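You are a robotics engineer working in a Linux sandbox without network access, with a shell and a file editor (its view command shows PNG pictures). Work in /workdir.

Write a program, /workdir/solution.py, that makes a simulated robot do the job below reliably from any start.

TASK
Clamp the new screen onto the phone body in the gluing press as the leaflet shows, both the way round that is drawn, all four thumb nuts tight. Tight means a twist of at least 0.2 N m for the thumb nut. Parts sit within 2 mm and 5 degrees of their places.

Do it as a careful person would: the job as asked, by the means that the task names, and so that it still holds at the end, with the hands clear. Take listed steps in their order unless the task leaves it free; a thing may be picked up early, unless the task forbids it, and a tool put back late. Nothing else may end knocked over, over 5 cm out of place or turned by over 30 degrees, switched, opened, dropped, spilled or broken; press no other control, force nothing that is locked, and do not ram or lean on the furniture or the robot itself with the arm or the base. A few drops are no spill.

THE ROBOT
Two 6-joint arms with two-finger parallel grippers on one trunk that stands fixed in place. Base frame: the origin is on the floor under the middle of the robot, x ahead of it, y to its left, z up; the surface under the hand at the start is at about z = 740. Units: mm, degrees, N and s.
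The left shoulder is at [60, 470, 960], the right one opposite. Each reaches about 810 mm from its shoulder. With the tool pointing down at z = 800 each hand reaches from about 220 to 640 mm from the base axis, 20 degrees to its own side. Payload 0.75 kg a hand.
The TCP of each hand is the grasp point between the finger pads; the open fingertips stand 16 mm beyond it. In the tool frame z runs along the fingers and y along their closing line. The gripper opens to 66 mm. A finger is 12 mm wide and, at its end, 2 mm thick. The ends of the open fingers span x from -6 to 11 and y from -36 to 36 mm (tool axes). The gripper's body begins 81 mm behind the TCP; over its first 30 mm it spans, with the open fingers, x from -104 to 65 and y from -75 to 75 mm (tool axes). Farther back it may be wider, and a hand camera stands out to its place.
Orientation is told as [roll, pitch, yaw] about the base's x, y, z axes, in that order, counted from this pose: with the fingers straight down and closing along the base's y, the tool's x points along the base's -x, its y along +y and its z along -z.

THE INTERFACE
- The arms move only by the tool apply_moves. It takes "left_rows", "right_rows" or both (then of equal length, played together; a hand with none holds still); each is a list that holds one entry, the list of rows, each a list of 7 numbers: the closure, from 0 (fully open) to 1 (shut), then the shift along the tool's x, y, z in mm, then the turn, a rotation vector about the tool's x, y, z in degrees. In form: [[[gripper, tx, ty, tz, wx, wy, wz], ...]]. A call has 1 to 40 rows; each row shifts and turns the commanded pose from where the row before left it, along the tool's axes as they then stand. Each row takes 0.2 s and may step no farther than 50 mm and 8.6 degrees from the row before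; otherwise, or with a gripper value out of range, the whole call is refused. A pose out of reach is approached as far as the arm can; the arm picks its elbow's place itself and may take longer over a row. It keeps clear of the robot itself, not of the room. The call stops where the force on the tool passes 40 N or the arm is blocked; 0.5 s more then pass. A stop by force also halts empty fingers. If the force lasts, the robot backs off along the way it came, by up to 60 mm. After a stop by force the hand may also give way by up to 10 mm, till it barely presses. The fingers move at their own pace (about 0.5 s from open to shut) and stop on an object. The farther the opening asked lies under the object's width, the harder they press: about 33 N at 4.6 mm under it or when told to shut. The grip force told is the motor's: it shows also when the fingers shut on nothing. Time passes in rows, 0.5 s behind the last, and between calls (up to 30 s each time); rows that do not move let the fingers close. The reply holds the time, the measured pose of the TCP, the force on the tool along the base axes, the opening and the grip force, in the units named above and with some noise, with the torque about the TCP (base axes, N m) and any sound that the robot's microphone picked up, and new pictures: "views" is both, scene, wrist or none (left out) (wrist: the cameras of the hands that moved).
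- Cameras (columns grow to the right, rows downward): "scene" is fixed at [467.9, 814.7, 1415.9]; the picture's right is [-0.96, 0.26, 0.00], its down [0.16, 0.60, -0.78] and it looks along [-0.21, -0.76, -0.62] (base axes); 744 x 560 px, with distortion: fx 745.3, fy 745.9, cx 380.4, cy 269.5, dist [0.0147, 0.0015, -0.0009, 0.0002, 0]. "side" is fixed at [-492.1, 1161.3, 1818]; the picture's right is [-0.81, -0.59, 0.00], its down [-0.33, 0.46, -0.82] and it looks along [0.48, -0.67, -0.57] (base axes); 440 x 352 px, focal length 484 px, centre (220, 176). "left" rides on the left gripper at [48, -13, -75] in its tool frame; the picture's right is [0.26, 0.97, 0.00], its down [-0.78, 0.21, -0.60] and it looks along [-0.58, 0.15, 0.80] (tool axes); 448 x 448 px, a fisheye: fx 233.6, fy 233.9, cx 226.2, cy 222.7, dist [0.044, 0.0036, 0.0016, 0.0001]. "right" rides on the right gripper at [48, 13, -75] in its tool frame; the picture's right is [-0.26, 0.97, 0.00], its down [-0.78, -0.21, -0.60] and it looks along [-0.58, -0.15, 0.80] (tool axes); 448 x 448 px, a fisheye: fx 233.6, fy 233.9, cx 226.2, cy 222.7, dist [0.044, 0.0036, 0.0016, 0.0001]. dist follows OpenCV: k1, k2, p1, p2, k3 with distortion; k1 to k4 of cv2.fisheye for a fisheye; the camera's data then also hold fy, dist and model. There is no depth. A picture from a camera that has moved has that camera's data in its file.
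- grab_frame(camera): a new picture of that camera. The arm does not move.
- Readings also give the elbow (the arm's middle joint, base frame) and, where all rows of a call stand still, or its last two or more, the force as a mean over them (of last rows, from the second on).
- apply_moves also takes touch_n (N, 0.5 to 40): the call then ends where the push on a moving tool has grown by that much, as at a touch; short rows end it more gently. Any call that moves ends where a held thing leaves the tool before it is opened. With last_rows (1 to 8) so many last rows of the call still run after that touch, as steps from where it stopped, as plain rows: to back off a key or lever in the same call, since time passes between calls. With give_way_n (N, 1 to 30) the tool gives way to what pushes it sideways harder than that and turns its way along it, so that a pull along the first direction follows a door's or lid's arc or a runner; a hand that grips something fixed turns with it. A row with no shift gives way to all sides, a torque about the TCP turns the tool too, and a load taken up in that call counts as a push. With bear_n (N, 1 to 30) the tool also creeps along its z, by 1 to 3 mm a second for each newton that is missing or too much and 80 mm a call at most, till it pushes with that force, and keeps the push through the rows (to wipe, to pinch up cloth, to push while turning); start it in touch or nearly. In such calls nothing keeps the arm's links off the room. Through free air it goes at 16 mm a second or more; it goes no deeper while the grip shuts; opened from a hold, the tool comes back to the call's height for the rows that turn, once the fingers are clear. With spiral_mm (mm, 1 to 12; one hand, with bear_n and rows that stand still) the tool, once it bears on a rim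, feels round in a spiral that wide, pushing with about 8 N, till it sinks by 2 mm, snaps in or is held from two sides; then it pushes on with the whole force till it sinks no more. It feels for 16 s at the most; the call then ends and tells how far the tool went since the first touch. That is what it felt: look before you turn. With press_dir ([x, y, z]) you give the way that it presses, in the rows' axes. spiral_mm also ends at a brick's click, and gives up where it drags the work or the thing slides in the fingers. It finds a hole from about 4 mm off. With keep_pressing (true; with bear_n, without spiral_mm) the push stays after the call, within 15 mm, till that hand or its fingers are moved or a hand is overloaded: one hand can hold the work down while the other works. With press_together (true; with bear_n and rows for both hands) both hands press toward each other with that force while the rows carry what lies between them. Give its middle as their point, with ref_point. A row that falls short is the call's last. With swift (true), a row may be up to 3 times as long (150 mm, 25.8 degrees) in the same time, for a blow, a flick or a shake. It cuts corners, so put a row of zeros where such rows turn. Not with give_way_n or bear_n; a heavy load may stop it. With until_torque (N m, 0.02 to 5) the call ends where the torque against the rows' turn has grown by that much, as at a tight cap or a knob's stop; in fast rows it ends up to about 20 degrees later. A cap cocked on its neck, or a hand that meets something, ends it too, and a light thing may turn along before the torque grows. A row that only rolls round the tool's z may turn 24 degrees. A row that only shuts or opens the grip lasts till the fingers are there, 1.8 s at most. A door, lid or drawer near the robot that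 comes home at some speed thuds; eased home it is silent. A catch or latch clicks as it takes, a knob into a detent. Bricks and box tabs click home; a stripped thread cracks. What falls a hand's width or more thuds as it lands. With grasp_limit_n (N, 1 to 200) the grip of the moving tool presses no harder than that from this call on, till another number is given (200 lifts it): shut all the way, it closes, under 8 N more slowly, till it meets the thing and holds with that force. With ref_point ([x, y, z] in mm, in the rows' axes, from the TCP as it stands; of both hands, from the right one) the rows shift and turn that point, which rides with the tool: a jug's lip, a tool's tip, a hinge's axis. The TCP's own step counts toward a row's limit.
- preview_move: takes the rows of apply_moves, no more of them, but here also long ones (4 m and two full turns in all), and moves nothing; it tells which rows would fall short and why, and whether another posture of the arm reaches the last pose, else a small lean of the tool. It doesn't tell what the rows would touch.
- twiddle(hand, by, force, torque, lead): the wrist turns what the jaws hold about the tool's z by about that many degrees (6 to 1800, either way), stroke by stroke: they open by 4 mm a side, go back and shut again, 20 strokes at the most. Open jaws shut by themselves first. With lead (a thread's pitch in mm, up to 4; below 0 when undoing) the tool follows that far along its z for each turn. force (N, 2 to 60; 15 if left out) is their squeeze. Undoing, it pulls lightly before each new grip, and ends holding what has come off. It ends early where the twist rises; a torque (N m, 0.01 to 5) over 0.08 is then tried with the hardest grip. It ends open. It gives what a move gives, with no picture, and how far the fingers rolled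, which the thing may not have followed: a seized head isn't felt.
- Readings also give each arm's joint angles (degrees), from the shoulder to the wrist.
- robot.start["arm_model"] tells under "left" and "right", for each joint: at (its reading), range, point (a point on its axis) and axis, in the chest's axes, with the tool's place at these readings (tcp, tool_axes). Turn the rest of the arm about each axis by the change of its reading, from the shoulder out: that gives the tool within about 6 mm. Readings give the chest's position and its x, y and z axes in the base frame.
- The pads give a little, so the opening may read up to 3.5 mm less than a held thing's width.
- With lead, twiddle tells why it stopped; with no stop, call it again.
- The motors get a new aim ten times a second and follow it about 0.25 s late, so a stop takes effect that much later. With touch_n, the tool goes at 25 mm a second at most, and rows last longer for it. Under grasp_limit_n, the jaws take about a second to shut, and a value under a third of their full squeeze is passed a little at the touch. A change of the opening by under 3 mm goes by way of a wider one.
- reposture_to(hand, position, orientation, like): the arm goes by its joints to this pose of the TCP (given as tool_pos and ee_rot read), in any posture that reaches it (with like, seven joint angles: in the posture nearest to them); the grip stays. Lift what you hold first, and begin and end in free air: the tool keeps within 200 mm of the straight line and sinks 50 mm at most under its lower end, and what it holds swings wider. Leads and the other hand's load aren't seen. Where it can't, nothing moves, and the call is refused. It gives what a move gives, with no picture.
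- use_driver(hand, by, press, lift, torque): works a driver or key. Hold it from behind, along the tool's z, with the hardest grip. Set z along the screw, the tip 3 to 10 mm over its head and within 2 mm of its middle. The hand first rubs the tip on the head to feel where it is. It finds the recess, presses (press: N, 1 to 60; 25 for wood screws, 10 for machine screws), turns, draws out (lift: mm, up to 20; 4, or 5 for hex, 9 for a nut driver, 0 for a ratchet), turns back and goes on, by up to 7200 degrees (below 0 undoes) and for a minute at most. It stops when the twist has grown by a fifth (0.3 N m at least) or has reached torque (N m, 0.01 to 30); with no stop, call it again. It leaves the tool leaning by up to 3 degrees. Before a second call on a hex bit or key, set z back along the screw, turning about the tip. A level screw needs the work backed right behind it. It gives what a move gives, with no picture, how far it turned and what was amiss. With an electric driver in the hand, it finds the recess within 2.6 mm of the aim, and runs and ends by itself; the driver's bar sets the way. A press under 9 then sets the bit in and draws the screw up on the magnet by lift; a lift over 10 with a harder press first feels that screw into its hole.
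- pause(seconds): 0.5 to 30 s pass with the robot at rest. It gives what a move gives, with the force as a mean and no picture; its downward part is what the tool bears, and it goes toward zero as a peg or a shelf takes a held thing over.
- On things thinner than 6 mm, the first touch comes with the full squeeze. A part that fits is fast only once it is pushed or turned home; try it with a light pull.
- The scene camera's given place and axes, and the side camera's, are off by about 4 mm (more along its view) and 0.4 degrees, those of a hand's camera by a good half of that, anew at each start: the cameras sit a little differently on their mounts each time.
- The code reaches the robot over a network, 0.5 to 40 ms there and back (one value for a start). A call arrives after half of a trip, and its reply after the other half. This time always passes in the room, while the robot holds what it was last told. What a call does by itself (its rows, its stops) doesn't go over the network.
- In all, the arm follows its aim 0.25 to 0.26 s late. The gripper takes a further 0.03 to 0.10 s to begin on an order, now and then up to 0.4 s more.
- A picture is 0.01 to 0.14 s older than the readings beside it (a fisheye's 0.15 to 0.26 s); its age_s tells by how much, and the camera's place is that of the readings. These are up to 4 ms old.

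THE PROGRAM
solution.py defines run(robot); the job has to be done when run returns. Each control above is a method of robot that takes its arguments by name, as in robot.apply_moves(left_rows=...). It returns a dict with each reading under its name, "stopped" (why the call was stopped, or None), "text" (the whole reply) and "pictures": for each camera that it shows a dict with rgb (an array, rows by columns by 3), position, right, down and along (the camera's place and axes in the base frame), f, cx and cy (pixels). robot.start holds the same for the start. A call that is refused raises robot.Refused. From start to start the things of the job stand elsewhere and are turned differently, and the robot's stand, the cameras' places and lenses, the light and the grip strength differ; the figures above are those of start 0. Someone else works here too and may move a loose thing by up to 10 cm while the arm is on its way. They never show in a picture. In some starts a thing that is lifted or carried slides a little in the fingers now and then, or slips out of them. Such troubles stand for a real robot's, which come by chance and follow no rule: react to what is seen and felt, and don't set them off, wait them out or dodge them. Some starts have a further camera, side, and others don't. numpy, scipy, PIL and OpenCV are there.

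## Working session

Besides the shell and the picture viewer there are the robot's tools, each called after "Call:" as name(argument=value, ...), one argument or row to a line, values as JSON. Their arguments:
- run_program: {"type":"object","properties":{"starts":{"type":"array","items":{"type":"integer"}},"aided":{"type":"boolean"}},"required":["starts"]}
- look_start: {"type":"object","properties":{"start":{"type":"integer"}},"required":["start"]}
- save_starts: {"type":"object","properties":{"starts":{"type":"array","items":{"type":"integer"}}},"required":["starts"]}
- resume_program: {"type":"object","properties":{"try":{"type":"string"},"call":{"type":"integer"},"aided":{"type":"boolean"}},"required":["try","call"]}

Start 0 reads:
clock: 0.0
left_tool_pos: [335.2, 110.7, 1008.2]
left_ee_rot: [0.7, 0.5, -0.3]
left_contact_force: [0.0, 0.3, -0.6]
left_moment: [0.02, 0.02, 0.01]
left_opening: 65.8
left_gripper_force: 0.1
left_joint angles: [52.6, 19.5, 0.0, 73.4, 0.0, 88.0, 52.3]
left_elbow: [156.7, 345.5, 1220.8]
right_tool_pos: [375.6, -180.8, 1008.6]
right_ee_rot: [-0.6, 0.7, 0.3]
right_contact_force: [-0.4, -0.6, 0.4]
right_moment: [-0.02, 0.0, 0.05]
right_opening: 66.2
right_gripper_force: 0.1
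right_joint angles: [42.5, 14.5, 0.0, 80.7, 0.0, 85.7, 42.2]
right_elbow: [157.3, -378.9, 1236.3]
chest position: [0.0, -0.2, 959.8]
chest axes: [[1.0, 0.0, 0.0], [0.0, 1.0, 0.0], [0.0, 0.0, 1.0]]
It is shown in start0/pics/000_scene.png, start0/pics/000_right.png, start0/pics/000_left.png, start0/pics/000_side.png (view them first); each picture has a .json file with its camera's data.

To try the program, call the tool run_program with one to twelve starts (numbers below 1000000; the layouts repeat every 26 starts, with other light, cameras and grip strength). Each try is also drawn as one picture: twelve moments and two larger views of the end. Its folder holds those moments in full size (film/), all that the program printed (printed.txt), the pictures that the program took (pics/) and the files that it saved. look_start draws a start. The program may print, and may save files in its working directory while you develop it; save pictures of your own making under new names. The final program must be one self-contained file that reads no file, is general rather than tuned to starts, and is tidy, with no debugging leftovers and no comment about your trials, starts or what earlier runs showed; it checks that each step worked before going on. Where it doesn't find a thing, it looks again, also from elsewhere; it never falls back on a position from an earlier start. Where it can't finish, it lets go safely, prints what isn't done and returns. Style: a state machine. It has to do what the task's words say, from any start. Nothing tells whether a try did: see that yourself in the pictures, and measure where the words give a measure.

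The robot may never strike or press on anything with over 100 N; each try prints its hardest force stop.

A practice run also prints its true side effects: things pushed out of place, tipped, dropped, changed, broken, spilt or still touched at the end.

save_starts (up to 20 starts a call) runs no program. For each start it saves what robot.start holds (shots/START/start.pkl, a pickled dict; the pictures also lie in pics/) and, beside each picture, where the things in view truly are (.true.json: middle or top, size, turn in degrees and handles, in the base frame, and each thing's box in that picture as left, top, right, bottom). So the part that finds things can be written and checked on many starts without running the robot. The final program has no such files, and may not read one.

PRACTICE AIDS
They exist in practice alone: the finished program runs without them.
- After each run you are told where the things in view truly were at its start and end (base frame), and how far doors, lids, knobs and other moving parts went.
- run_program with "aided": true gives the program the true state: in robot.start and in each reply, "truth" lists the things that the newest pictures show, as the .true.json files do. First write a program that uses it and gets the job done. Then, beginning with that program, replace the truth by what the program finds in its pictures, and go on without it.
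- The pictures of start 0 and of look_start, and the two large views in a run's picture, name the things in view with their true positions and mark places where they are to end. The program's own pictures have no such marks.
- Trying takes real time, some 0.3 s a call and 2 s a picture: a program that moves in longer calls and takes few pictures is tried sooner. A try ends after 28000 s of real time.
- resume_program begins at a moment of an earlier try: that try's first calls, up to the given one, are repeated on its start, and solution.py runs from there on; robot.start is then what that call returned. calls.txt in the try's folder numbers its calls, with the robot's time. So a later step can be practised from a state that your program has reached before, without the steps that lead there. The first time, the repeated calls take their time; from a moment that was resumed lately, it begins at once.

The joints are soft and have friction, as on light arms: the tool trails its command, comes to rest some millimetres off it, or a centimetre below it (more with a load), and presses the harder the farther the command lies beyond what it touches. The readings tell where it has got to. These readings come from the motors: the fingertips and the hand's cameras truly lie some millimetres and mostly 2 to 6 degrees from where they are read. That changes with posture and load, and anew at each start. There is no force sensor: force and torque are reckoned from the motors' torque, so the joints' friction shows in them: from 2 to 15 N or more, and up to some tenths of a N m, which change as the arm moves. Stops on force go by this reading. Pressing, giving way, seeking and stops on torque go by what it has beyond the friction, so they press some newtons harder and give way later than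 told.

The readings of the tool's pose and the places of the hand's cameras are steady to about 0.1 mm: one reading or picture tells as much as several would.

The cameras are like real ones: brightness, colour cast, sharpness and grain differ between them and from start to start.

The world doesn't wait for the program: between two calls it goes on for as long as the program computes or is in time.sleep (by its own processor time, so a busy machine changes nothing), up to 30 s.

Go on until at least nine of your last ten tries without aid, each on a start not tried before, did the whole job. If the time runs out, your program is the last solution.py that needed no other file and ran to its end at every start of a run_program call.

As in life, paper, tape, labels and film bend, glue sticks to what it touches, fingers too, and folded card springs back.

```bash
cd /workdir; ls -laR . | head -50; nproc; free -g; python3 -c "import cv2, scipy, numpy; print(cv2.__version__, scipy.__version__, numpy.__version__)"; cat start0/pics/*.json
```

```text
.:
total 16
drwxr-xr-x  4 agent agent 4096 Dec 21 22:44 .
drwxr-xr-x 22 root  root  4096 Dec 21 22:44 ..
drwxr-xr-x  2 agent agent 4096 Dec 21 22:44 pics
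drwxr-xr-x  3 agent agent 4096 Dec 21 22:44 start0

./pics:
total 8
drwxr-xr-x 2 agent agent 4096 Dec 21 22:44 .
drwxr-xr-x 4 agent agent 4096 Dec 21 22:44 ..

./start0:
total 12
drwxr-xr-x 3 agent agent 4096 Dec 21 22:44 .
drwxr-xr-x 4 agent agent 4096 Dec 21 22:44 ..
drwxr-xr-x 2 agent agent 4096 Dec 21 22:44 pics

./start0/pics:
total 1356
drwxr-xr-x 2 agent agent   4096 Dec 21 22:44 .
drwxr-xr-x 3 agent agent   4096 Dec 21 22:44 ..
-rw-r--r-- 1 agent agent    268 Jan  1  1970 000_left.json
-rw-r--r-- 1 agent agent 285689 Jan  1  1970 000_left.png
-rw-r--r-- 1 agent agent    272 Jan  1  1970 000_right.json
-rw-r--r-- 1 agent agent 269713 Jan  1  1970 000_right.png
-rw-r--r-- 1 agent agent    273 Jan  1  1970 000_scene.json
-rw-r--r-- 1 agent agent 562481 Jan  1  1970 000_scene.png
-rw-r--r-- 1 agent agent    197 Jan  1  1970 000_side.json
-rw-r--r-- 1 agent agent 238965 Jan  1  1970 000_side.png
2
               total        used        free      shared  buff/cache   available
Mem:               3           0           3           0           0           3
Swap:              0           0           0
4.12.0 1.16.1 2.3.5
{"position": [286.4, 97.7, 1083.4], "right": [-0.2521, 0.9676, 0.0141], "down": [0.7814, 0.195, 0.5927], "along": [0.5708, 0.1605, -0.8052], "f": 233.6, "cx": 226.2, "cy": 222.7, "fy": 233.9, "dist": [0.044, 0.0036, 0.0016, 0.0001], "model": "fisheye", "age_s": 0.211}{"position": [329.2, -168.0, 1084.4], "right": [0.2508, 0.968, -0.0137], "down": [0.7835, -0.1946, 0.5902], "along": [0.5685, -0.1588, -0.8072], "f": 233.6, "cx": 226.2, "cy": 222.7, "fy": 233.9, "dist": [0.044, 0.0036, 0.0016, 0.0001], "model": "fisheye", "age_s": 0.201}{"position": [467.9, 814.7, 1415.9], "right": [-0.965, 0.2623, 0.0], "down": [0.1632, 0.6006, -0.7827], "along": [-0.2053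, -0.7553, -0.6224], "f": 745.3, "cx": 380.4, "cy": 269.5, "fy": 745.9, "dist": [0.0147, 0.0015, -0.0009, 0.0002, 0], "model": "radial", "age_s": 0.047}{"position": [-492.1, 1161.3, 1818.0], "right": [-0.8096, -0.587, 0.0], "down": [-0.3326, 0.4588, -0.824], "along": [0.4837, -0.6671, -0.5667], "f": 483.6, "cx": 220.0, "cy": 176.0, "age_s": 0.069}
```

View /workdir/start0/pics/000_scene.png

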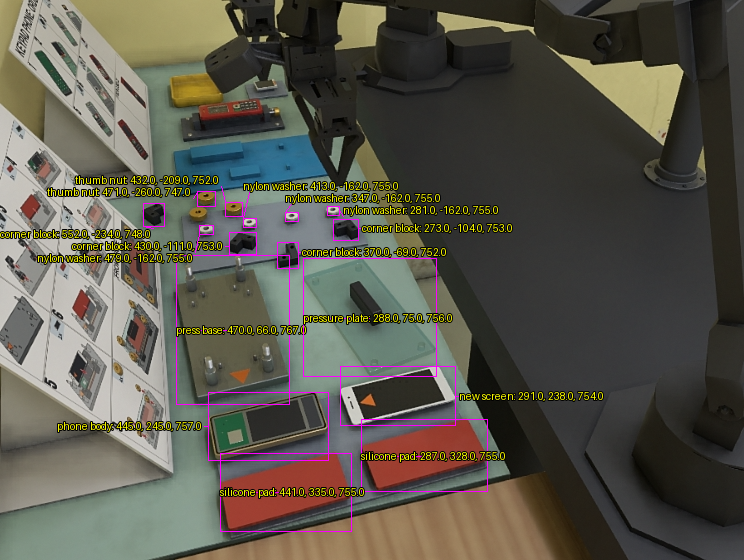

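View /workdir/start0/pics/000_right.png

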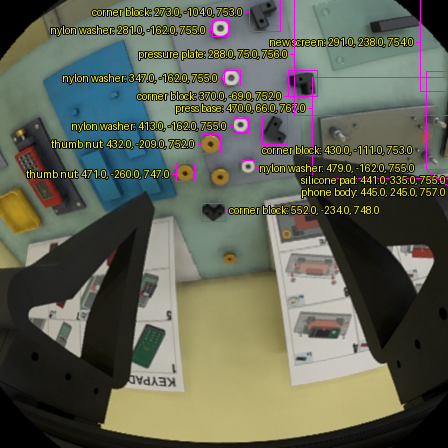

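View /workdir/start0/pics/000_left.png

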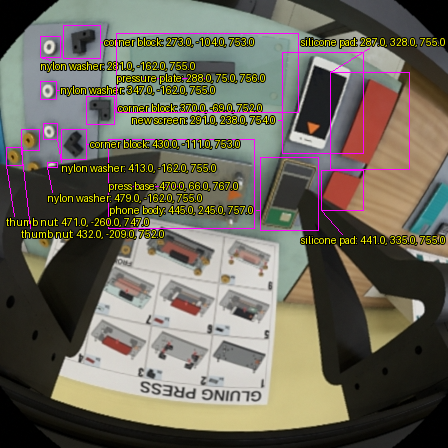

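View /workdir/start0/pics/000_side.png

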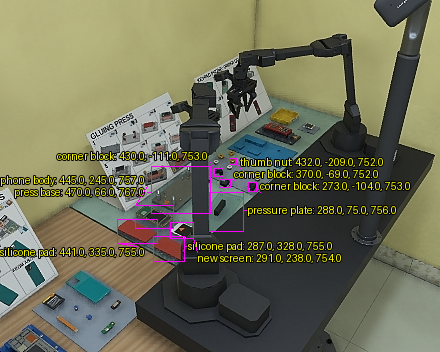

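Call:
save_starts(
  starts=[0,1,2,3,4,5,6,7,8,9,10,11,12,13,14,15,16,17,18,19],
)

```text
shots/0: start.pkl, pics/000_scene.true.json, pics/000_right.true.json, pics/000_left.true.json, pics/000_side.true.json
shots/1: start.pkl, pics/000_scene.true.json, pics/000_right.true.json, pics/000_left.true.json, pics/000_side.true.json
shots/2: start.pkl, pics/000_scene.true.json, pics/000_right.true.json, pics/000_left.true.json, pics/000_side.true.json
shots/3: start.pkl, pics/000_scene.true.json, pics/000_right.true.json, pics/000_left.true.json, pics/000_side.true.json
shots/4: start.pkl, pics/000_scene.true.json, pics/000_right.true.json, pics/000_left.true.json, pics/000_side.true.json
shots/5: start.pkl, pics/000_scene.true.json, pics/000_right.true.json, pics/000_left.true.json, pics/000_side.true.json
shots/6: start.pkl, pics/000_scene.true.json, pics/000_right.true.json, pics/000_left.true.json, pics/000_side.true.json
shots/7: start.pkl, pics/000_scene.true.json, pics/000_right.true.json, pics/000_left.true.json, pics/000_side.true.json
shots/8: start.pkl, pics/000_scene.true.json, pics/000_right.true.json, pics/000_left.true.json, pics/000_side.true.json
shots/9: start.pkl, pics/000_scene.true.json, pics/000_right.true.json, pics/000_left.true.json, pics/000_side.true.json
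shots/10: start.pkl, pics/000_scene.true.json, pics/000_right.true.json, pics/000_left.true.json, pics/000_side.true.json
shots/11: start.pkl, pics/000_scene.true.json, pics/000_right.true.json, pics/000_left.true.json, pics/000_side.true.json
shots/12: start.pkl, pics/000_scene.true.json, pics/000_right.true.json, pics/000_left.true.json, pics/000_side.true.json
shots/13: start.pkl, pics/000_scene.true.json, pics/000_right.true.json, pics/000_left.true.json, pics/000_side.true.json
shots/14: start.pkl, pics/000_scene.true.json, pics/000_right.true.json, pics/000_left.true.json, pics/000_side.true.json
shots/15: start.pkl, pics/000_scene.true.json, pics/000_right.true.json, pics/000_left.true.json, pics/000_side.true.json
shots/16: start.pkl, pics/000_scene.true.json, pics/000_right.true.json, pics/000_left.true.json, pics/000_side.true.json
shots/17: start.pkl, pics/000_scene.true.json, pics/000_right.true.json, pics/000_left.true.json, pics/000_side.true.json
shots/18: start.pkl, pics/000_scene.true.json, pics/000_right.true.json, pics/000_left.true.json, pics/000_side.true.json
shots/19: start.pkl, pics/000_scene.true.json, pics/000_right.true.json, pics/000_left.true.json, pics/000_side.true.json
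```

Call:
save_starts(
  starts=[20,21,22,23,24,25,26,27,28,29,30,31,32,33,34,35,36,37,38,39],
)

```text
shots/20: start.pkl, pics/000_scene.true.json, pics/000_right.true.json, pics/000_left.true.json, pics/000_side.true.json
shots/21: start.pkl, pics/000_scene.true.json, pics/000_right.true.json, pics/000_left.true.json, pics/000_side.true.json
shots/22: start.pkl, pics/000_scene.true.json, pics/000_right.true.json, pics/000_left.true.json, pics/000_side.true.json
shots/23: start.pkl, pics/000_scene.true.json, pics/000_right.true.json, pics/000_left.true.json, pics/000_side.true.json
shots/24: start.pkl, pics/000_scene.true.json, pics/000_right.true.json, pics/000_left.true.json, pics/000_side.true.json
shots/25: start.pkl, pics/000_scene.true.json, pics/000_right.true.json, pics/000_left.true.json, pics/000_side.true.json
shots/26: start.pkl, pics/000_scene.true.json, pics/000_right.true.json, pics/000_left.true.json, pics/000_side.true.json
shots/27: start.pkl, pics/000_scene.true.json, pics/000_right.true.json, pics/000_left.true.json, pics/000_side.true.json
shots/28: start.pkl, pics/000_scene.true.json, pics/000_right.true.json, pics/000_left.true.json, pics/000_side.true.json
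shots/29: start.pkl, pics/000_scene.true.json, pics/000_right.true.json, pics/000_left.true.json, pics/000_side.true.json
shots/30: start.pkl, pics/000_scene.true.json, pics/000_right.true.json, pics/000_left.true.json, pics/000_side.true.json
shots/31: start.pkl, pics/000_scene.true.json, pics/000_right.true.json, pics/000_left.true.json, pics/000_side.true.json
shots/32: start.pkl, pics/000_scene.true.json, pics/000_right.true.json, pics/000_left.true.json, pics/000_side.true.json
shots/33: start.pkl, pics/000_scene.true.json, pics/000_right.true.json, pics/000_left.true.json, pics/000_side.true.json
shots/34: start.pkl, pics/000_scene.true.json, pics/000_right.true.json, pics/000_left.true.json, pics/000_side.true.json
shots/35: start.pkl, pics/000_scene.true.json, pics/000_right.true.json, pics/000_left.true.json, pics/000_side.true.json
shots/36: start.pkl, pics/000_scene.true.json, pics/000_right.true.json, pics/000_left.true.json, pics/000_side.true.json
shots/37: start.pkl, pics/000_scene.true.json, pics/000_right.true.json, pics/000_left.true.json, pics/000_side.true.json
shots/38: start.pkl, pics/000_scene.true.json, pics/000_right.true.json, pics/000_left.true.json, pics/000_side.true.json
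shots/39: start.pkl, pics/000_scene.true.json, pics/000_right.true.json, pics/000_left.true.json, pics/000_side.true.json
```

```bash
cd /workdir; ls shots/0 shots/0/pics; python3 -c "
import json,pickle
for c in ['scene','left']:
    t=json.load(open(f'shots/0/pics/000_{c}.true.json'))
    print(c, type(t))
    for x in (t if isinstance(t,list) else t.items()): print(x)
s=pickle.load(open('shots/0/start.pkl','rb'))
for k,v in s.items():
    if k=='pictures':
        for c,p in v.items(): print(c,{a:(b.shape if a=='rgb' else b) for a,b in p.items()})
    else: print(k,v)
"
```

```text
shots/0:
pics
start.pkl

shots/0/pics:
000_left.json
000_left.png
000_left.true.json
000_right.json
000_right.png
000_right.true.json
000_scene.json
000_scene.png
000_scene.true.json
000_side.json
000_side.png
000_side.true.json
scene <class 'dict'>
('time_s', 0.0)
('things', [{'name': 'press base', 'centre': [470.0, 66.0, 767.0], 'size': [220.0, 110.0, 55.0], 'yaw': -87.0, 'tilt': 0, 'foot_top_z': [740.0, 795.0], 'box': [176, 255, 289, 404]}, {'name': 'corner block', 'centre': [552.0, -234.0, 748.0], 'size': [29.0, 29.0, 17.0], 'yaw': -60.0, 'tilt': 0, 'foot_top_z': [740.0, 757.0], 'box': [143, 203, 164, 226]}, {'name': 'nylon washer', 'centre': [281.0, -162.0, 755.0], 'size': [20.0, 20.0, 4.0], 'yaw': -90.0, 'tilt': 0, 'foot_top_z': [753.0, 757.0], 'box': [327, 206, 339, 215]}, {'name': 'corner block', 'centre': [430.0, -111.0, 753.0], 'size': [29.0, 29.0, 17.0], 'yaw': -127.0, 'tilt': 0, 'foot_top_z': [745.0, 762.0], 'box': [229, 232, 256, 254]}, {'name': 'nylon washer', 'centre': [347.0, -162.0, 755.0], 'size': [20.0, 20.0, 4.0], 'yaw': -90.0, 'tilt': 0, 'foot_top_z': [753.0, 757.0], 'box': [285, 212, 298, 221]}, {'name': 'corner block', 'centre': [273.0, -104.0, 753.0], 'size': [29.0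, 29.0, 17.0], 'yaw': -167.0, 'tilt': 0, 'foot_top_z': [745.0, 762.0], 'box': [333, 219, 358, 240]}, {'name': 'nylon washer', 'centre': [413.0, -162.0, 755.0], 'size': [20.0, 20.0, 4.0], 'yaw': -90.0, 'tilt': 0, 'foot_top_z': [753.0, 757.0], 'box': [243, 218, 256, 227]}, {'name': 'corner block', 'centre': [370.0, -69.0, 752.0], 'size': [29.0, 29.0, 17.0], 'yaw': 93.0, 'tilt': 16, 'foot_top_z': [740.0, 764.0], 'box': [277, 242, 298, 268]}, {'name': 'nylon washer', 'centre': [479.0, -162.0, 755.0], 'size': [20.0, 20.0, 4.0], 'yaw': -90.0, 'tilt': 0, 'foot_top_z': [753.0, 757.0], 'box': [199, 225, 213, 234]}, {'name': 'silicone pad', 'centre': [287.0, 328.0, 755.0], 'size': [126.0, 58.0, 5.0], 'yaw': 3.0, 'tilt': 0, 'foot_top_z': [753.0, 758.0], 'box': [361, 419, 487, 491]}, {'name': 'silicone pad', 'centre': [441.0, 335.0, 755.0], 'size': [126.0, 58.0, 5.0], 'yaw': 3.0, 'tilt': 0, 'foot_top_z': [753.0, 758.0], 'box': [220, 453, 351, 531]}, {'name': 'phone body', 'centre': [445.0, 245.0, 757.0], 'size': [126.0, 58.0, 8.0], 'yaw': -177.0, 'tilt': 0, 'foot_top_z': [753.0, 761.0], 'box': [208, 392, 328, 460]}, {'name': 'new screen', 'centre': [291.0, 238.0, 754.0], 'size': [126.0, 58.0, 3.0], 'yaw': -177.0, 'tilt': 0, 'foot_top_z': [753.0, 756.0], 'box': [340, 366, 455, 425]}, {'name': 'pressure plate', 'centre': [288.0, 75.0, 756.0], 'size': [212.0, 94.0, 32.0], 'yaw': -78.0, 'tilt': 0, 'foot_top_z': [740.0, 772.0], 'box': [303, 258, 436, 376]}, {'name': 'thumb nut', 'centre': [471.0, -260.0, 747.0], 'size': [27.0, 27.0, 14.0], 'yaw': -70.0, 'tilt': 0, 'foot_top_z': [740.0, 754.0], 'box': [197, 191, 215, 206]}, {'name': 'thumb nut', 'centre': [432.0, -209.0, 752.0], 'size': [27.0, 27.0, 14.0], 'yaw': 49.0, 'tilt': 0, 'foot_top_z': [745.0, 759.0], 'box': [225, 202, 242, 216]}])
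left <class 'dict'>
('time_s', 0.0)
('things', [{'name': 'press base', 'centre': [470.0, 66.0, 767.0], 'size': [220.0, 110.0, 55.0], 'yaw': -87.0, 'tilt': 0, 'foot_top_z': [740.0, 795.0], 'box': [108, 139, 254, 228]}, {'name': 'corner block', 'centre': [552.0, -234.0, 748.0], 'size': [29.0, 29.0, 17.0], 'yaw': -60.0, 'tilt': 0, 'foot_top_z': [740.0, 757.0]}, {'name': 'nylon washer', 'centre': [281.0, -162.0, 755.0], 'size': [20.0, 20.0, 4.0], 'yaw': -90.0, 'tilt': 0, 'foot_top_z': [753.0, 757.0], 'box': [40, 36, 60, 57]}, {'name': 'corner block', 'centre': [430.0, -111.0, 753.0], 'size': [29.0, 29.0, 17.0], 'yaw': -127.0, 'tilt': 0, 'foot_top_z': [745.0, 762.0], 'box': [61, 129, 86, 159]}, {'name': 'nylon washer', 'centre': [347.0, -162.0, 755.0], 'size': [20.0, 20.0, 4.0], 'yaw': -90.0, 'tilt': 0, 'foot_top_z': [753.0, 757.0], 'box': [40, 81, 56, 99]}, {'name': 'corner block', 'centre': [273.0, -104.0, 753.0], 'size': [29.0, 29.0, 17.0], 'yaw': -167.0, 'tilt': 0, 'foot_top_z': [745.0, 762.0], 'box': [63, 25, 100, 58]}, {'name': 'nylon washer', 'centre': [413.0, -162.0, 755.0], 'size': [20.0, 20.0, 4.0], 'yaw': -90.0, 'tilt': 0, 'foot_top_z': [753.0, 757.0], 'box': [43, 123, 57, 139]}, {'name': 'corner block', 'centre': [370.0, -69.0, 752.0], 'size': [29.0, 29.0, 17.0], 'yaw': 93.0, 'tilt': 16, 'foot_top_z': [740.0, 764.0], 'box': [86, 96, 114, 124]}, {'name': 'nylon washer', 'centre': [479.0, -162.0, 755.0], 'size': [20.0, 20.0, 4.0], 'yaw': -90.0, 'tilt': 0, 'foot_top_z': [753.0, 757.0], 'box': [47, 162, 57, 167]}, {'name': 'silicone pad', 'centre': [287.0, 328.0, 755.0], 'size': [126.0, 58.0, 5.0], 'yaw': 3.0, 'tilt': 0, 'foot_top_z': [753.0, 758.0], 'box': [330, 72, 409, 169]}, {'name': 'silicone pad', 'centre': [441.0, 335.0, 755.0], 'size': [126.0, 58.0, 5.0], 'yaw':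 3.0, 'tilt': 0, 'foot_top_z': [753.0, 758.0], 'box': [321, 170, 363, 210]}, {'name': 'phone body', 'centre': [445.0, 245.0, 757.0], 'size': [126.0, 58.0, 8.0], 'yaw': -177.0, 'tilt': 0, 'foot_top_z': [753.0, 761.0], 'box': [260, 157, 318, 230]}, {'name': 'new screen', 'centre': [291.0, 238.0, 754.0], 'size': [126.0, 58.0, 3.0], 'yaw': -177.0, 'tilt': 0, 'foot_top_z': [753.0, 756.0], 'box': [282, 52, 363, 153]}, {'name': 'pressure plate', 'centre': [288.0, 75.0, 756.0], 'size': [212.0, 94.0, 32.0], 'yaw': -78.0, 'tilt': 0, 'foot_top_z': [740.0, 772.0], 'box': [116, 33, 298, 112]}, {'name': 'thumb nut', 'centre': [471.0, -260.0, 747.0], 'size': [27.0, 27.0, 14.0], 'yaw': -70.0, 'tilt': 0, 'foot_top_z': [740.0, 754.0], 'box': [6, 147, 22, 165]}, {'name': 'thumb nut', 'centre': [432.0, -209.0, 752.0], 'size': [27.0, 27.0, 14.0], 'yaw': 49.0, 'tilt': 0, 'foot_top_z': [745.0, 759.0], 'box': [21, 129, 39, 150]}])
stopped None
text clock: 0.0
left_tool_pos: [335.2, 110.7, 1008.2]
left_ee_rot: [0.7, 0.5, -0.3]
left_contact_force: [0.0, 0.3, -0.6]
left_moment: [0.02, 0.02, 0.01]
left_opening: 65.8
left_gripper_force: 0.1
left_joint angles: [52.6, 19.5, 0.0, 73.4, 0.0, 88.0, 52.3]
left_elbow: [156.7, 345.5, 1220.8]
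right_tool_pos: [375.6, -180.8, 1008.6]
right_ee_rot: [-0.6, 0.7, 0.3]
right_contact_force: [-0.4, -0.6, 0.4]
right_moment: [-0.02, 0.0, 0.05]
right_opening: 66.2
right_gripper_force: 0.1
right_joint angles: [42.5, 14.5, 0.0, 80.7, 0.0, 85.7, 42.2]
right_elbow: [157.3, -378.9, 1236.3]
chest position: [0.0, -0.2, 959.8]
chest axes: [[1.0, 0.0, 0.0], [0.0, 1.0, 0.0], [0.0, 0.0, 1.0]]
clock 0.0
left_tool_pos [335.2, 110.7, 1008.2]
left_ee_rot [0.7, 0.5, -0.3]
left_contact_force [0.0, 0.3, -0.6]
left_moment [0.02, 0.02, 0.01]
left_opening 65.8
left_gripper_force 0.1
left_joint angles [52.6, 19.5, 0.0, 73.4, 0.0, 88.0, 52.3]
left_elbow [156.7, 345.5, 1220.8]
right_tool_pos [375.6, -180.8, 1008.6]
right_ee_rot [-0.6, 0.7, 0.3]
right_contact_force [-0.4, -0.6, 0.4]
right_moment [-0.02, 0.0, 0.05]
right_opening 66.2
right_gripper_force 0.1
right_joint angles [42.5, 14.5, 0.0, 80.7, 0.0, 85.7, 42.2]
right_elbow [157.3, -378.9, 1236.3]
chest position [0.0, -0.2, 959.8]
chest axes [[1.0, 0.0, 0.0], [0.0, 1.0, 0.0], [0.0, 0.0, 1.0]]
scene {'position': array([ 467.9,  814.7, 1415.9]), 'right': array([-0.965 ,  0.2623,  0.    ]), 'down': array([ 0.1632,  0.6006, -0.7827]), 'along': array([-0.2053, -0.7553, -0.6224]), 'f': 745.3, 'cx': 380.4, 'cy': 269.5, 'fy': 745.9, 'dist': array([ 0.0147,  0.0015, -0.0009,  0.0002,  0.    ]), 'model': 'radial', 'age_s': 0.047, 'rgb': (560, 744, 3)}
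right {'position': array([ 329.2, -168. , 1084.4]), 'right': array([ 0.2508,  0.968 , -0.0137]), 'down': array([ 0.7835, -0.1946,  0.5902]), 'along': array([ 0.5685, -0.1588, -0.8072]), 'f': 233.6, 'cx': 226.2, 'cy': 222.7, 'fy': 233.9, 'dist': array([0.044 , 0.0036, 0.0016, 0.0001]), 'model': 'fisheye', 'age_s': 0.201, 'rgb': (448, 448, 3)}
left {'position': array([ 286.4,   97.7, 1083.4]), 'right': array([-0.2521,  0.9676,  0.0141]), 'down': array([0.7814, 0.195 , 0.5927]), 'along': array([ 0.5708,  0.1605, -0.8052]), 'f': 233.6, 'cx': 226.2, 'cy': 222.7, 'fy': 233.9, 'dist': array([0.044 , 0.0036, 0.0016, 0.0001]), 'model': 'fisheye', 'age_s': 0.211, 'rgb': (448, 448, 3)}
side {'position': array([-492.1, 1161.3, 1818. ]), 'right': array([-0.8096, -0.587 ,  0.    ]), 'down': array([-0.3326,  0.4588, -0.824 ]), 'along': array([ 0.4837, -0.6671, -0.5667]), 'f': 483.6, 'cx': 220.0, 'cy': 176.0, 'age_s': 0.069, 'rgb': (352, 440, 3)}
arm_model {'left': {'at': [52.59, 19.5, 0.0, 73.4, -0.02, 88.02, 52.28], 'range': [[-175.0, 175.0], [-104.0, 70.0], [0.0, 0.0], [2.0, 178.0], [-175.0, 175.0], [-105.0, 126.0], [-175.0, 175.0]], 'point': [[60.0, 470.0, -48.0], [60.0, 470.0, 0.0], [60.0, 470.0, 0.0], [154.9, 345.9, 262.9], [276.3, 187.2, 252.8], [336.9, 107.9, 247.8], [335.9, 109.2, 143.0]], 'axis': [[0.0, 0.0, -1.0], [0.7943, 0.6075, 0.0], [0.0, 0.0, 0.0], [0.7943, 0.6075, 0.0], [-0.6067, 0.7933, 0.0505], [0.7943, 0.6075, 0.0004], [0.0094, -0.013, 0.9999]], 'slides': [False, False, False, False, False, False, False], 'tcp': [335.1, 110.5, 48.1], 'tool_axes': [[-1.0, 0.0046, 0.0087], [0.0047, 0.9999, 0.0129], [-0.0086, 0.013, -0.9999]]}, 'right': {'at': [42.5, 14.45, 0.0, 80.75, 0.02, 85.75, 42.19], 'range': [[-175.0, 175.0], [-104.0, 70.0], [0.0, 0.0], [2.0, 178.0], [-175.0, 175.0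], [-105.0, 126.0], [-175.0, 175.0]], 'point': [[60.0, -470.0, -48.1], [60.0, -470.0, 0.0], [60.0, -470.0, 0.0], [157.7, -380.5, 275.6], [304.6, -245.9, 257.5], [378.0, -178.6, 248.4], [376.7, -179.8, 143.7]], 'axis': [[0.0, 0.0, 1.0], [-0.6756, 0.7373, 0.0], [0.0, 0.0, 0.0], [-0.6756, 0.7373, 0.0], [0.7343, 0.6728, -0.0907], [-0.6755, 0.7373, 0.0003], [-0.0125, -0.011, -0.9999]], 'slides': [False, False, False, False, False, False, False], 'tcp': [375.6, -180.8, 48.7], 'tool_axes': [[-0.9999, -0.0046, 0.0117], [-0.0047, 0.9999, -0.0109], [-0.0117, -0.011, -0.9999]]}}
```

```bash
cd /workdir; mkdir -p v; cat > mont.py <<'E'
import cv2,numpy as np
def mont(ims,cols,out,labels=None):
    h=max(i.shape[0] for i in ims); w=max(i.shape[1] for i in ims)
    rows=(len(ims)+cols-1)//cols
    M=np.zeros((rows*h,cols*w,3),np.uint8)
    for k,i in enumerate(ims):
        i=i.copy()
        if i.ndim==2: i=cv2.cvtColor(i,cv2.COLOR_GRAY2BGR)
        if labels: cv2.putText(i,str(labels[k]),(4,16),0,0.55,(0,255,255),2)
        M[(k//cols)*h:(k//cols)*h+i.shape[0],(k%cols)*w:(k%cols)*w+i.shape[1]]=i
    cv2.imwrite(out,M)
E
python3 -c "
from mont import *
for a in range(0,4):
    ss=list(range(a*6,a*6+6))
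    mont([cv2.imread(f'shots/{s}/pics/000_scene.png') for s in ss],3,f'v/sc{a}.png',ss)
import json
for s in range(26):
    T={}
    for c in ['scene','left','right','side']:
        for t in json.load(open(f'shots/{s}/pics/000_{c}.true.json'))['things']:
            T[(t['name'],tuple(t['centre']))]=t
    print('---',s)
    for n in ['press base','pressure plate','phone body','new screen','silicone pad','corner block','nylon washer','thumb nut']:
        print('  ',n,[(tuple(int(v) for v in t['centre']),int(t['yaw']))+((t['tilt'],) if t['tilt'] else ()) for k,t in T.items() if k[0]==n], set(tuple(t['size']) for k,t in T.items() if k[0]==n) if s<3 else '')
    print(set(k[0] for k in T)-set(['press base','pressure plate','phone body','new screen','silicone pad','corner block','nylon washer','thumb nut']))
"
```

```text
--- 0
   press base [((470, 66, 767), -87)] {(220.0, 110.0, 55.0)}
   pressure plate [((288, 75, 756), -78)] {(212.0, 94.0, 32.0)}
   phone body [((445, 245, 757), -177)] {(126.0, 58.0, 8.0)}
   new screen [((291, 238, 754), -177)] {(126.0, 58.0, 3.0)}
   silicone pad [((287, 328, 755), 3), ((441, 335, 755), 3)] {(126.0, 58.0, 5.0)}
   corner block [((552, -234, 748), -60), ((430, -111, 753), -127), ((273, -104, 753), -167), ((370, -69, 752), 93, 16)] {(29.0, 29.0, 17.0)}
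   nylon washer [((281, -162, 755), -90), ((347, -162, 755), -90), ((413, -162, 755), -90), ((479, -162, 755), -90)] {(20.0, 20.0, 4.0)}
   thumb nut [((471, -260, 747), -70), ((432, -209, 752), 49)] {(27.0, 27.0, 14.0)}
set()
--- 1
   press base [((492, 5, 767), -92)] {(220.0, 110.0, 55.0)}
   pressure plate [((330, 0, 756), -85)] {(212.0, 94.0, 32.0)}
   phone body [((511, 194, 757), 180)] {(126.0, 58.0, 8.0)}
   new screen [((357, 194, 754), 180)] {(126.0, 58.0, 3.0)}
   silicone pad [((357, 284, 755), 0), ((511, 284, 755), 0)] {(126.0, 58.0, 5.0)}
   corner block [((473, -303, 748), -109), ((546, -289, 748), -149), ((394, -253, 753), -108), ((640, -278, 748), 129)] {(29.0, 29.0, 17.0)}
   nylon washer [((331, -212, 755), -90), ((397, -212, 755), -90), ((463, -212, 755), -90), ((529, -212, 755), -90)] {(20.0, 20.0, 4.0)}
   thumb nut [((306, -304, 747), -117), ((318, -256, 752), -178)] {(27.0, 27.0, 14.0)}
set()
--- 2
   press base [((490, 118, 767), -97)] {(220.0, 110.0, 55.0)}
   pressure plate [((333, 123, 756), -87)] {(212.0, 94.0, 32.0)}
   phone body [((493, 291, 757), -179)] {(126.0, 58.0, 8.0)}
   new screen [((339, 289, 754), -179)] {(126.0, 58.0, 3.0)}
   silicone pad [((338, 379, 755), 1), ((492, 381, 755), 1)] {(126.0, 58.0, 5.0)}
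   corner block [((292, -166, 753), -11), ((421, -52, 753), 173), ((362, -32, 753), -9), ((557, -31, 753), -16)] {(29.0, 29.0, 17.0)}
   nylon washer [((331, -112, 755), -90), ((397, -112, 755), -90), ((463, -112, 755), -90), ((529, -112, 755), -90)] {(20.0, 20.0, 4.0)}
   thumb nut [((446, -154, 752), 13), ((498, -207, 747), -95)] {(27.0, 27.0, 14.0)}
set()
--- 3
   press base [((465, 22, 767), -87)] 
   pressure plate [((267, 12, 756), -88)] 
   phone body [((462, 185, 757), -180)] 
   new screen [((308, 185, 754), -180)] 
   silicone pad [((308, 275, 755), 0), ((462, 275, 755), 0)] 
   corner block [((286, -277, 753), 137, 14), ((441, -303, 748), -27), ((359, -300, 748), 57), ((426, -128, 753), -29)] 
   nylon washer [((281, -212, 755), -90), ((347, -212, 755), -90), ((413, -212, 755), -90), ((479, -212, 755), -90)] 
   thumb nut [((617, -313, 747), -114), ((552, -288, 747), 148)] 
set()
--- 4
   press base [((500, 18, 767), -72)] 
   pressure plate [((334, 31, 756), -92)] 
   phone body [((512, 185, 757), -180)] 
   new screen [((358, 185, 754), -180)] 
   silicone pad [((358, 275, 755), 0), ((512, 275, 755), 0)] 
   corner block [((309, -254, 753), 26), ((451, -153, 753), 160), ((618, -307, 748), -62), ((631, -247, 748), 178)] 
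   nylon washer [((331, -212, 755), -90), ((397, -212, 755), -90), ((463, -212, 755), -90), ((529, -212, 755), -90)] 
   thumb nut [((379, -257, 752), 90), ((474, -291, 747), -58)] 
set()
--- 5
   press base [((523, 61, 767), -88)] 
   pressure plate [((372, 61, 756), -99)] 
   phone body [((500, 233, 757), -177)] 
   new screen [((346, 225, 754), -177)] 
   silicone pad [((341, 315, 755), 3), ((495, 323, 755), 3)] 
   corner block [((367, -205, 753), -93), ((383, -93, 753), 20), ((618, -222, 748), -100), ((530, -99, 753), 180)] 
   nylon washer [((331, -162, 755), -90), ((397, -162, 755), -90), ((463, -162, 755), -90), ((529, -162, 755), -90)] 
   thumb nut [((303, -233, 747), -168), ((669, -214, 747), 42)] 
set()
--- 6
   press base [((464, -36, 767), -87)] 
   pressure plate [((287, -38, 756), -92)] 
   phone body [((473, 133, 757), -177)] 
   new screen [((319, 125, 754), -177)] 
   silicone pad [((315, 215, 755), 3), ((468, 223, 755), 3)] 
   corner block [((440, -316, 753), -49), ((588, -327, 748), -67), ((421, -223, 753), -82), ((343, -186, 753), 161)] 
   nylon washer [((284, -256, 755), -93), ((350, -259, 755), -93), ((416, -262, 755), -93), ((482, -265, 755), -93)] 
   thumb nut [((371, -316, 752), -33), ((497, -327, 752), -154)] 
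set()
--- 7
   press base [((508, 125, 767), -84)] 
   pressure plate [((351, 98, 756), -92)] 
   phone body [((496, 292, 757), -178)] 
   new screen [((342, 287, 754), -178)] 
   silicone pad [((339, 377, 755), 2), ((493, 382, 755), 2)] 
   corner block [((478, -210, 748), -171), ((338, -46, 753), -27), ((575, -144, 752), -4, 13), ((654, -217, 748), -37)] 
   nylon washer [((331, -112, 755), -90), ((397, -112, 755), -90), ((463, -112, 755), -90), ((529, -112, 755), -90)] 
   thumb nut [((407, -70, 752), 30), ((316, -201, 747), -135)] 
set()
--- 8
   press base [((438, 117, 767), 92)] 
   pressure plate [((303, 120, 756), -90)] 
   phone body [((449, 283, 757), 179)] 
   new screen [((295, 286, 754), 179)] 
   silicone pad [((296, 376, 755), -1), ((450, 373, 755), -1)] 
   corner block [((367, -162, 753), -70), ((619, -144, 748), 142), ((391, -64, 753), -167), ((496, -35, 753), -33)] 
   nylon washer [((285, -101, 755), -93), ((351, -104, 755), -93), ((416, -107, 755), -93), ((482, -110, 755), -93)] 
   thumb nut [((264, -204, 747), 13), ((437, -69, 752), -180)] 
set()
--- 9
   press base [((523, 175, 767), -94)] 
   pressure plate [((348, 158, 756), -104)] 
   phone body [((511, 336, 757), -180)] 
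   new screen [((357, 336, 754), -180)] 
   silicone pad [((356, 426, 755), 0), ((510, 426, 755), 0)] 
   corner block [((309, -7, 753), 129), ((382, -19, 753), 46), ((465, -1, 753), 90), ((541, 10, 753), -95)] 
   nylon washer [((331, -62, 755), -90), ((397, -62, 755), -90), ((463, -62, 755), -90), ((529, -62, 755), -90)] 
   thumb nut [((330, -147, 747), 68), ((504, -155, 747), -90)] 
set()
--- 10
   press base [((505, 15, 767), -90)] 
   pressure plate [((336, 10, 756), -95)] 
   phone body [((501, 183, 757), 176)] 
   new screen [((348, 194, 754), 176)] 
   silicone pad [((354, 283, 755), -4), ((507, 273, 755), -4)] 
   corner block [((406, -299, 748), 174), ((298, -302, 748), -115), ((661, -240, 748), 141), ((502, -122, 753), 99, 17)] 
   nylon washer [((331, -212, 755), -90), ((397, -212, 755), -90), ((463, -212, 755), -90), ((529, -212, 755), -90)] 
   thumb nut [((356, -289, 747), -93), ((721, -242, 747), -172)] 
set()
--- 11
   press base [((470, 58, 767), -87)] 
   pressure plate [((299, 56, 756), -90)] 
   phone body [((457, 246, 757), -180)] 
   new screen [((303, 246, 754), -180)] 
   silicone pad [((303, 336, 755), 0), ((457, 336, 755), 0)] 
   corner block [((400, -122, 753), 101), ((346, -101, 753), 0), ((502, -257, 748), -68), ((472, -113, 753), -170)] 
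   nylon washer [((281, -162, 755), -90), ((347, -162, 755), -90), ((413, -162, 755), -90), ((479, -162, 755), -90)] 
   thumb nut [((293, -232, 750), -57, 30), ((397, -255, 747), 82)] 
set()
--- 12
   press base [((484, -29, 767), -89)] 
   pressure plate [((343, -19, 756), -93)] 
   phone body [((512, 135, 757), -180)] 
   new screen [((358, 135, 754), -180)] 
   silicone pad [((358, 225, 755), 0), ((512, 225, 755), 0)] 
   corner block [((300, -207, 753), 22), ((427, -180, 753), -84), ((601, -352, 748), 142), ((317, -330, 753), 147)] 
   nylon washer [((323, -284, 755), -80), ((388, -272, 755), -80), ((453, -261, 755), -80), ((518, -250, 755), -80)] 
   thumb nut [((573, -189, 747), -173), ((473, -328, 750), 26, 45)] 
set()
--- 13
   press base [((463, 121, 767), -94)] 
   pressure plate [((300, 102, 756), -87)] 
   phone body [((462, 285, 757), -180)] 
   new screen [((308, 285, 754), -180)] 
   silicone pad [((308, 375, 755), 0), ((462, 375, 755), 0)] 
   corner block [((270, -193, 748), -136), ((310, -68, 753), 107), ((396, -32, 753), -33), ((463, -58, 753), 64)] 
   nylon washer [((281, -112, 755), -90), ((347, -112, 755), -90), ((413, -112, 755), -90), ((479, -112, 755), -90)] 
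   thumb nut [((431, -165, 752), -39), ((349, -204, 747), -87)] 
set()
--- 14
   press base [((566, 7, 767), -88)] 
   pressure plate [((424, 32, 756), -91)] 
   phone body [((550, 189, 757), -179)] 
   new screen [((396, 187, 754), -179)] 
   silicone pad [((395, 277, 755), 1), ((549, 279, 755), 1)] 
   corner block [((403, -133, 753), -55), ((685, -308, 748), 19), ((507, -259, 753), -141), ((581, -148, 753), -180)] 
   nylon washer [((381, -212, 755), -90), ((447, -212, 755), -90), ((513, -212, 755), -90), ((579, -212, 755), -90)] 
   thumb nut [((454, -138, 752), 163), ((415, -290, 747), 139)] 
set()
--- 15
   press base [((500, -23, 767), -88)] 
   pressure plate [((342, -38, 756), -92)] 
   phone body [((519, 143, 757), 179)] 
   new screen [((365, 144, 754), 179)] 
   silicone pad [((366, 234, 755), -1), ((520, 233, 755), -1)] 
   corner block [((372, -195, 753), -18), ((384, -301, 753), -97), ((449, -213, 753), 56), ((542, -177, 753), -102)] 
   nylon washer [((331, -262, 755), -90), ((397, -262, 755), -90), ((463, -262, 755), -90), ((529, -262, 755), -90)] 
   thumb nut [((646, -326, 747), -1), ((305, -203, 752), 169)] 
set()
--- 16
   press base [((457, 18, 767), -93)] 
   pressure plate [((300, 4, 756), -85)] 
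   phone body [((462, 181, 757), 179)] 
   new screen [((308, 182, 754), 179)] 
   silicone pad [((309, 272, 755), -1), ((463, 271, 755), -1)] 
   corner block [((296, -162, 753), 115), ((359, -146, 753), -4), ((410, -131, 753), 39), ((482, -260, 753), -86)] 
   nylon washer [((281, -212, 755), -90), ((347, -212, 755), -90), ((413, -212, 755), -90), ((479, -212, 755), -90)] 
   thumb nut [((376, -298, 747), -6), ((565, -248, 747), 5)] 
set()
--- 17
   press base [((507, 75, 767), -87)] 
   pressure plate [((354, 70, 756), -104)] 
   phone body [((502, 238, 757), -179)] 
   new screen [((348, 236, 754), -179)] 
   silicone pad [((347, 326, 755), 1), ((501, 328, 755), 1)] 
   corner block [((384, -255, 748), 169), ((335, -88, 753), 68), ((422, -83, 753), 152), ((480, -94, 753), -155)] 
   nylon washer [((321, -159, 755), -88), ((387, -157, 755), -88), ((453, -155, 755), -88), ((518, -152, 755), -88)] 
   thumb nut [((406, -196, 752), 113), ((489, -256, 747), 64)] 
set()
--- 18
   press base [((488, 20, 767), -88)] 
   pressure plate [((344, 22, 756), -99)] 
   phone body [((501, 193, 757), -177)] 
   new screen [((347, 185, 754), -177)] 
   silicone pad [((342, 275, 755), 3), ((496, 283, 755), 3)] 
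   corner block [((312, -169, 753), 58), ((396, -152, 753), 0), ((453, -132, 753), -136), ((530, -149, 753), 180)] 
   nylon washer [((331, -212, 755), -90), ((397, -212, 755), -90), ((463, -212, 755), -90), ((529, -212, 755), -90)] 
   thumb nut [((379, -257, 752), 90), ((469, -265, 752), 70)] 
set()
--- 19
   press base [((458, 71, 767), -86)] 
   pressure plate [((311, 67, 756), -95)] 
   phone body [((463, 244, 757), -179)] 
   new screen [((309, 242, 754), -179)] 
   silicone pad [((308, 332, 755), 1), ((462, 334, 755), 1)] 
   corner block [((262, -108, 753), -40), ((274, -256, 748), 85), ((539, -211, 748), 178), ((376, -211, 753), -7)] 
   nylon washer [((281, -162, 755), -90), ((347, -162, 755), -90), ((413, -162, 755), -90), ((479, -162, 755), -90)] 
   thumb nut [((400, -111, 752), 145), ((272, -209, 752), -97)] 
set()
--- 20
   press base [((492, -36, 767), -89)] 
   pressure plate [((323, -34, 756), -91)] 
   phone body [((515, 129, 757), 177)] 
   new screen [((362, 135, 754), 177)] 
   silicone pad [((366, 225, 755), -3), ((520, 218, 755), -3)] 
   corner block [((385, -311, 753), 172), ((537, -354, 748), 163), ((298, -182, 753), 0), ((412, -185, 753), -93)] 
   nylon washer [((331, -262, 755), -90), ((397, -262, 755), -90), ((463, -262, 755), -90), ((529, -262, 755), -90)] 
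   thumb nut [((336, -302, 752), -118), ((451, -349, 747), 44)] 
set()
--- 21
   press base [((434, 59, 767), -93)] 
   pressure plate [((277, 74, 756), -92)] 
   phone body [((457, 239, 757), 178)] 
   new screen [((303, 245, 754), 178)] 
   silicone pad [((306, 335, 755), -2), ((460, 329, 755), -2)] 
   corner block [((280, -99, 753), -90), ((410, -228, 753), 15), ((414, -101, 753), 90), ((583, -249, 748), -91)] 
   nylon washer [((281, -162, 755), -90), ((347, -162, 755), -90), ((413, -162, 755), -90), ((479, -162, 755), -90)] 
   thumb nut [((468, -231, 750), -124, 45), ((270, -213, 752), 167)] 
set()
--- 22
   press base [((453, 64, 767), -76)] 
   pressure plate [((296, 51, 756), -88)] 
   phone body [((443, 242, 757), -177)] 
   new screen [((289, 234, 754), -177)] 
   silicone pad [((284, 324, 755), 3), ((438, 332, 755), 3)] 
   corner block [((280, -258, 748), -74), ((638, -206, 748), -16), ((441, -96, 753), 64), ((565, -205, 748), 125)] 
   nylon washer [((281, -162, 755), -90), ((347, -162, 755), -90), ((413, -162, 755), -90), ((479, -162, 755), -90)] 
   thumb nut [((262, -109, 752), 39), ((454, -248, 747), 20)] 
set()
--- 23
   press base [((493, 121, 767), -98)] 
   pressure plate [((339, 113, 756), -89)] 
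   phone body [((512, 285, 757), -180)] 
   new screen [((358, 285, 754), -180)] 
   silicone pad [((358, 375, 755), 0), ((512, 375, 755), 0)] 
   corner block [((304, -60, 753), -7), ((375, -57, 753), -95), ((564, -63, 753), 140), ((360, -206, 748), -125)] 
   nylon washer [((331, -112, 755), -90), ((397, -112, 755), -90), ((463, -112, 755), -90), ((529, -112, 755), -90)] 
   thumb nut [((454, -205, 747), -8), ((587, -123, 747), -82)] 
set()
--- 24
   press base [((431, 118, 767), -90)] 
   pressure plate [((270, 92, 756), -88)] 
   phone body [((465, 290, 757), -176)] 
   new screen [((311, 279, 754), -176)] 
   silicone pad [((305, 369, 755), 4), ((458, 379, 755), 4)] 
   corner block [((269, -52, 753), 66), ((272, -167, 753), 89), ((346, -72, 753), 85), ((459, -80, 753), -168)] 
   nylon washer [((285, -119, 755), -90), ((351, -119, 755), -90), ((417, -120, 755), -90), ((483, -120, 755), -90)] 
   thumb nut [((333, -188, 750), 153, 32), ((659, -161, 747), 78)] 
set()
--- 25
   press base [((478, 25, 767), -87)] 
   pressure plate [((339, 25, 756), -83)] 
   phone body [((512, 185, 757), -180)] 
   new screen [((358, 185, 754), -180)] 
   silicone pad [((358, 275, 755), 0), ((512, 275, 755), 0)] 
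   corner block [((324, -299, 748), -109), ((370, -137, 753), -25), ((454, -142, 753), 93), ((552, -137, 753), 116)] 
   nylon washer [((324, -209, 755), -87), ((390, -206, 755), -87), ((455, -202, 755), -87), ((521, -199, 755), -87)] 
   thumb nut [((514, -273, 747), 34), ((390, -307, 747), 92)] 
set()
```

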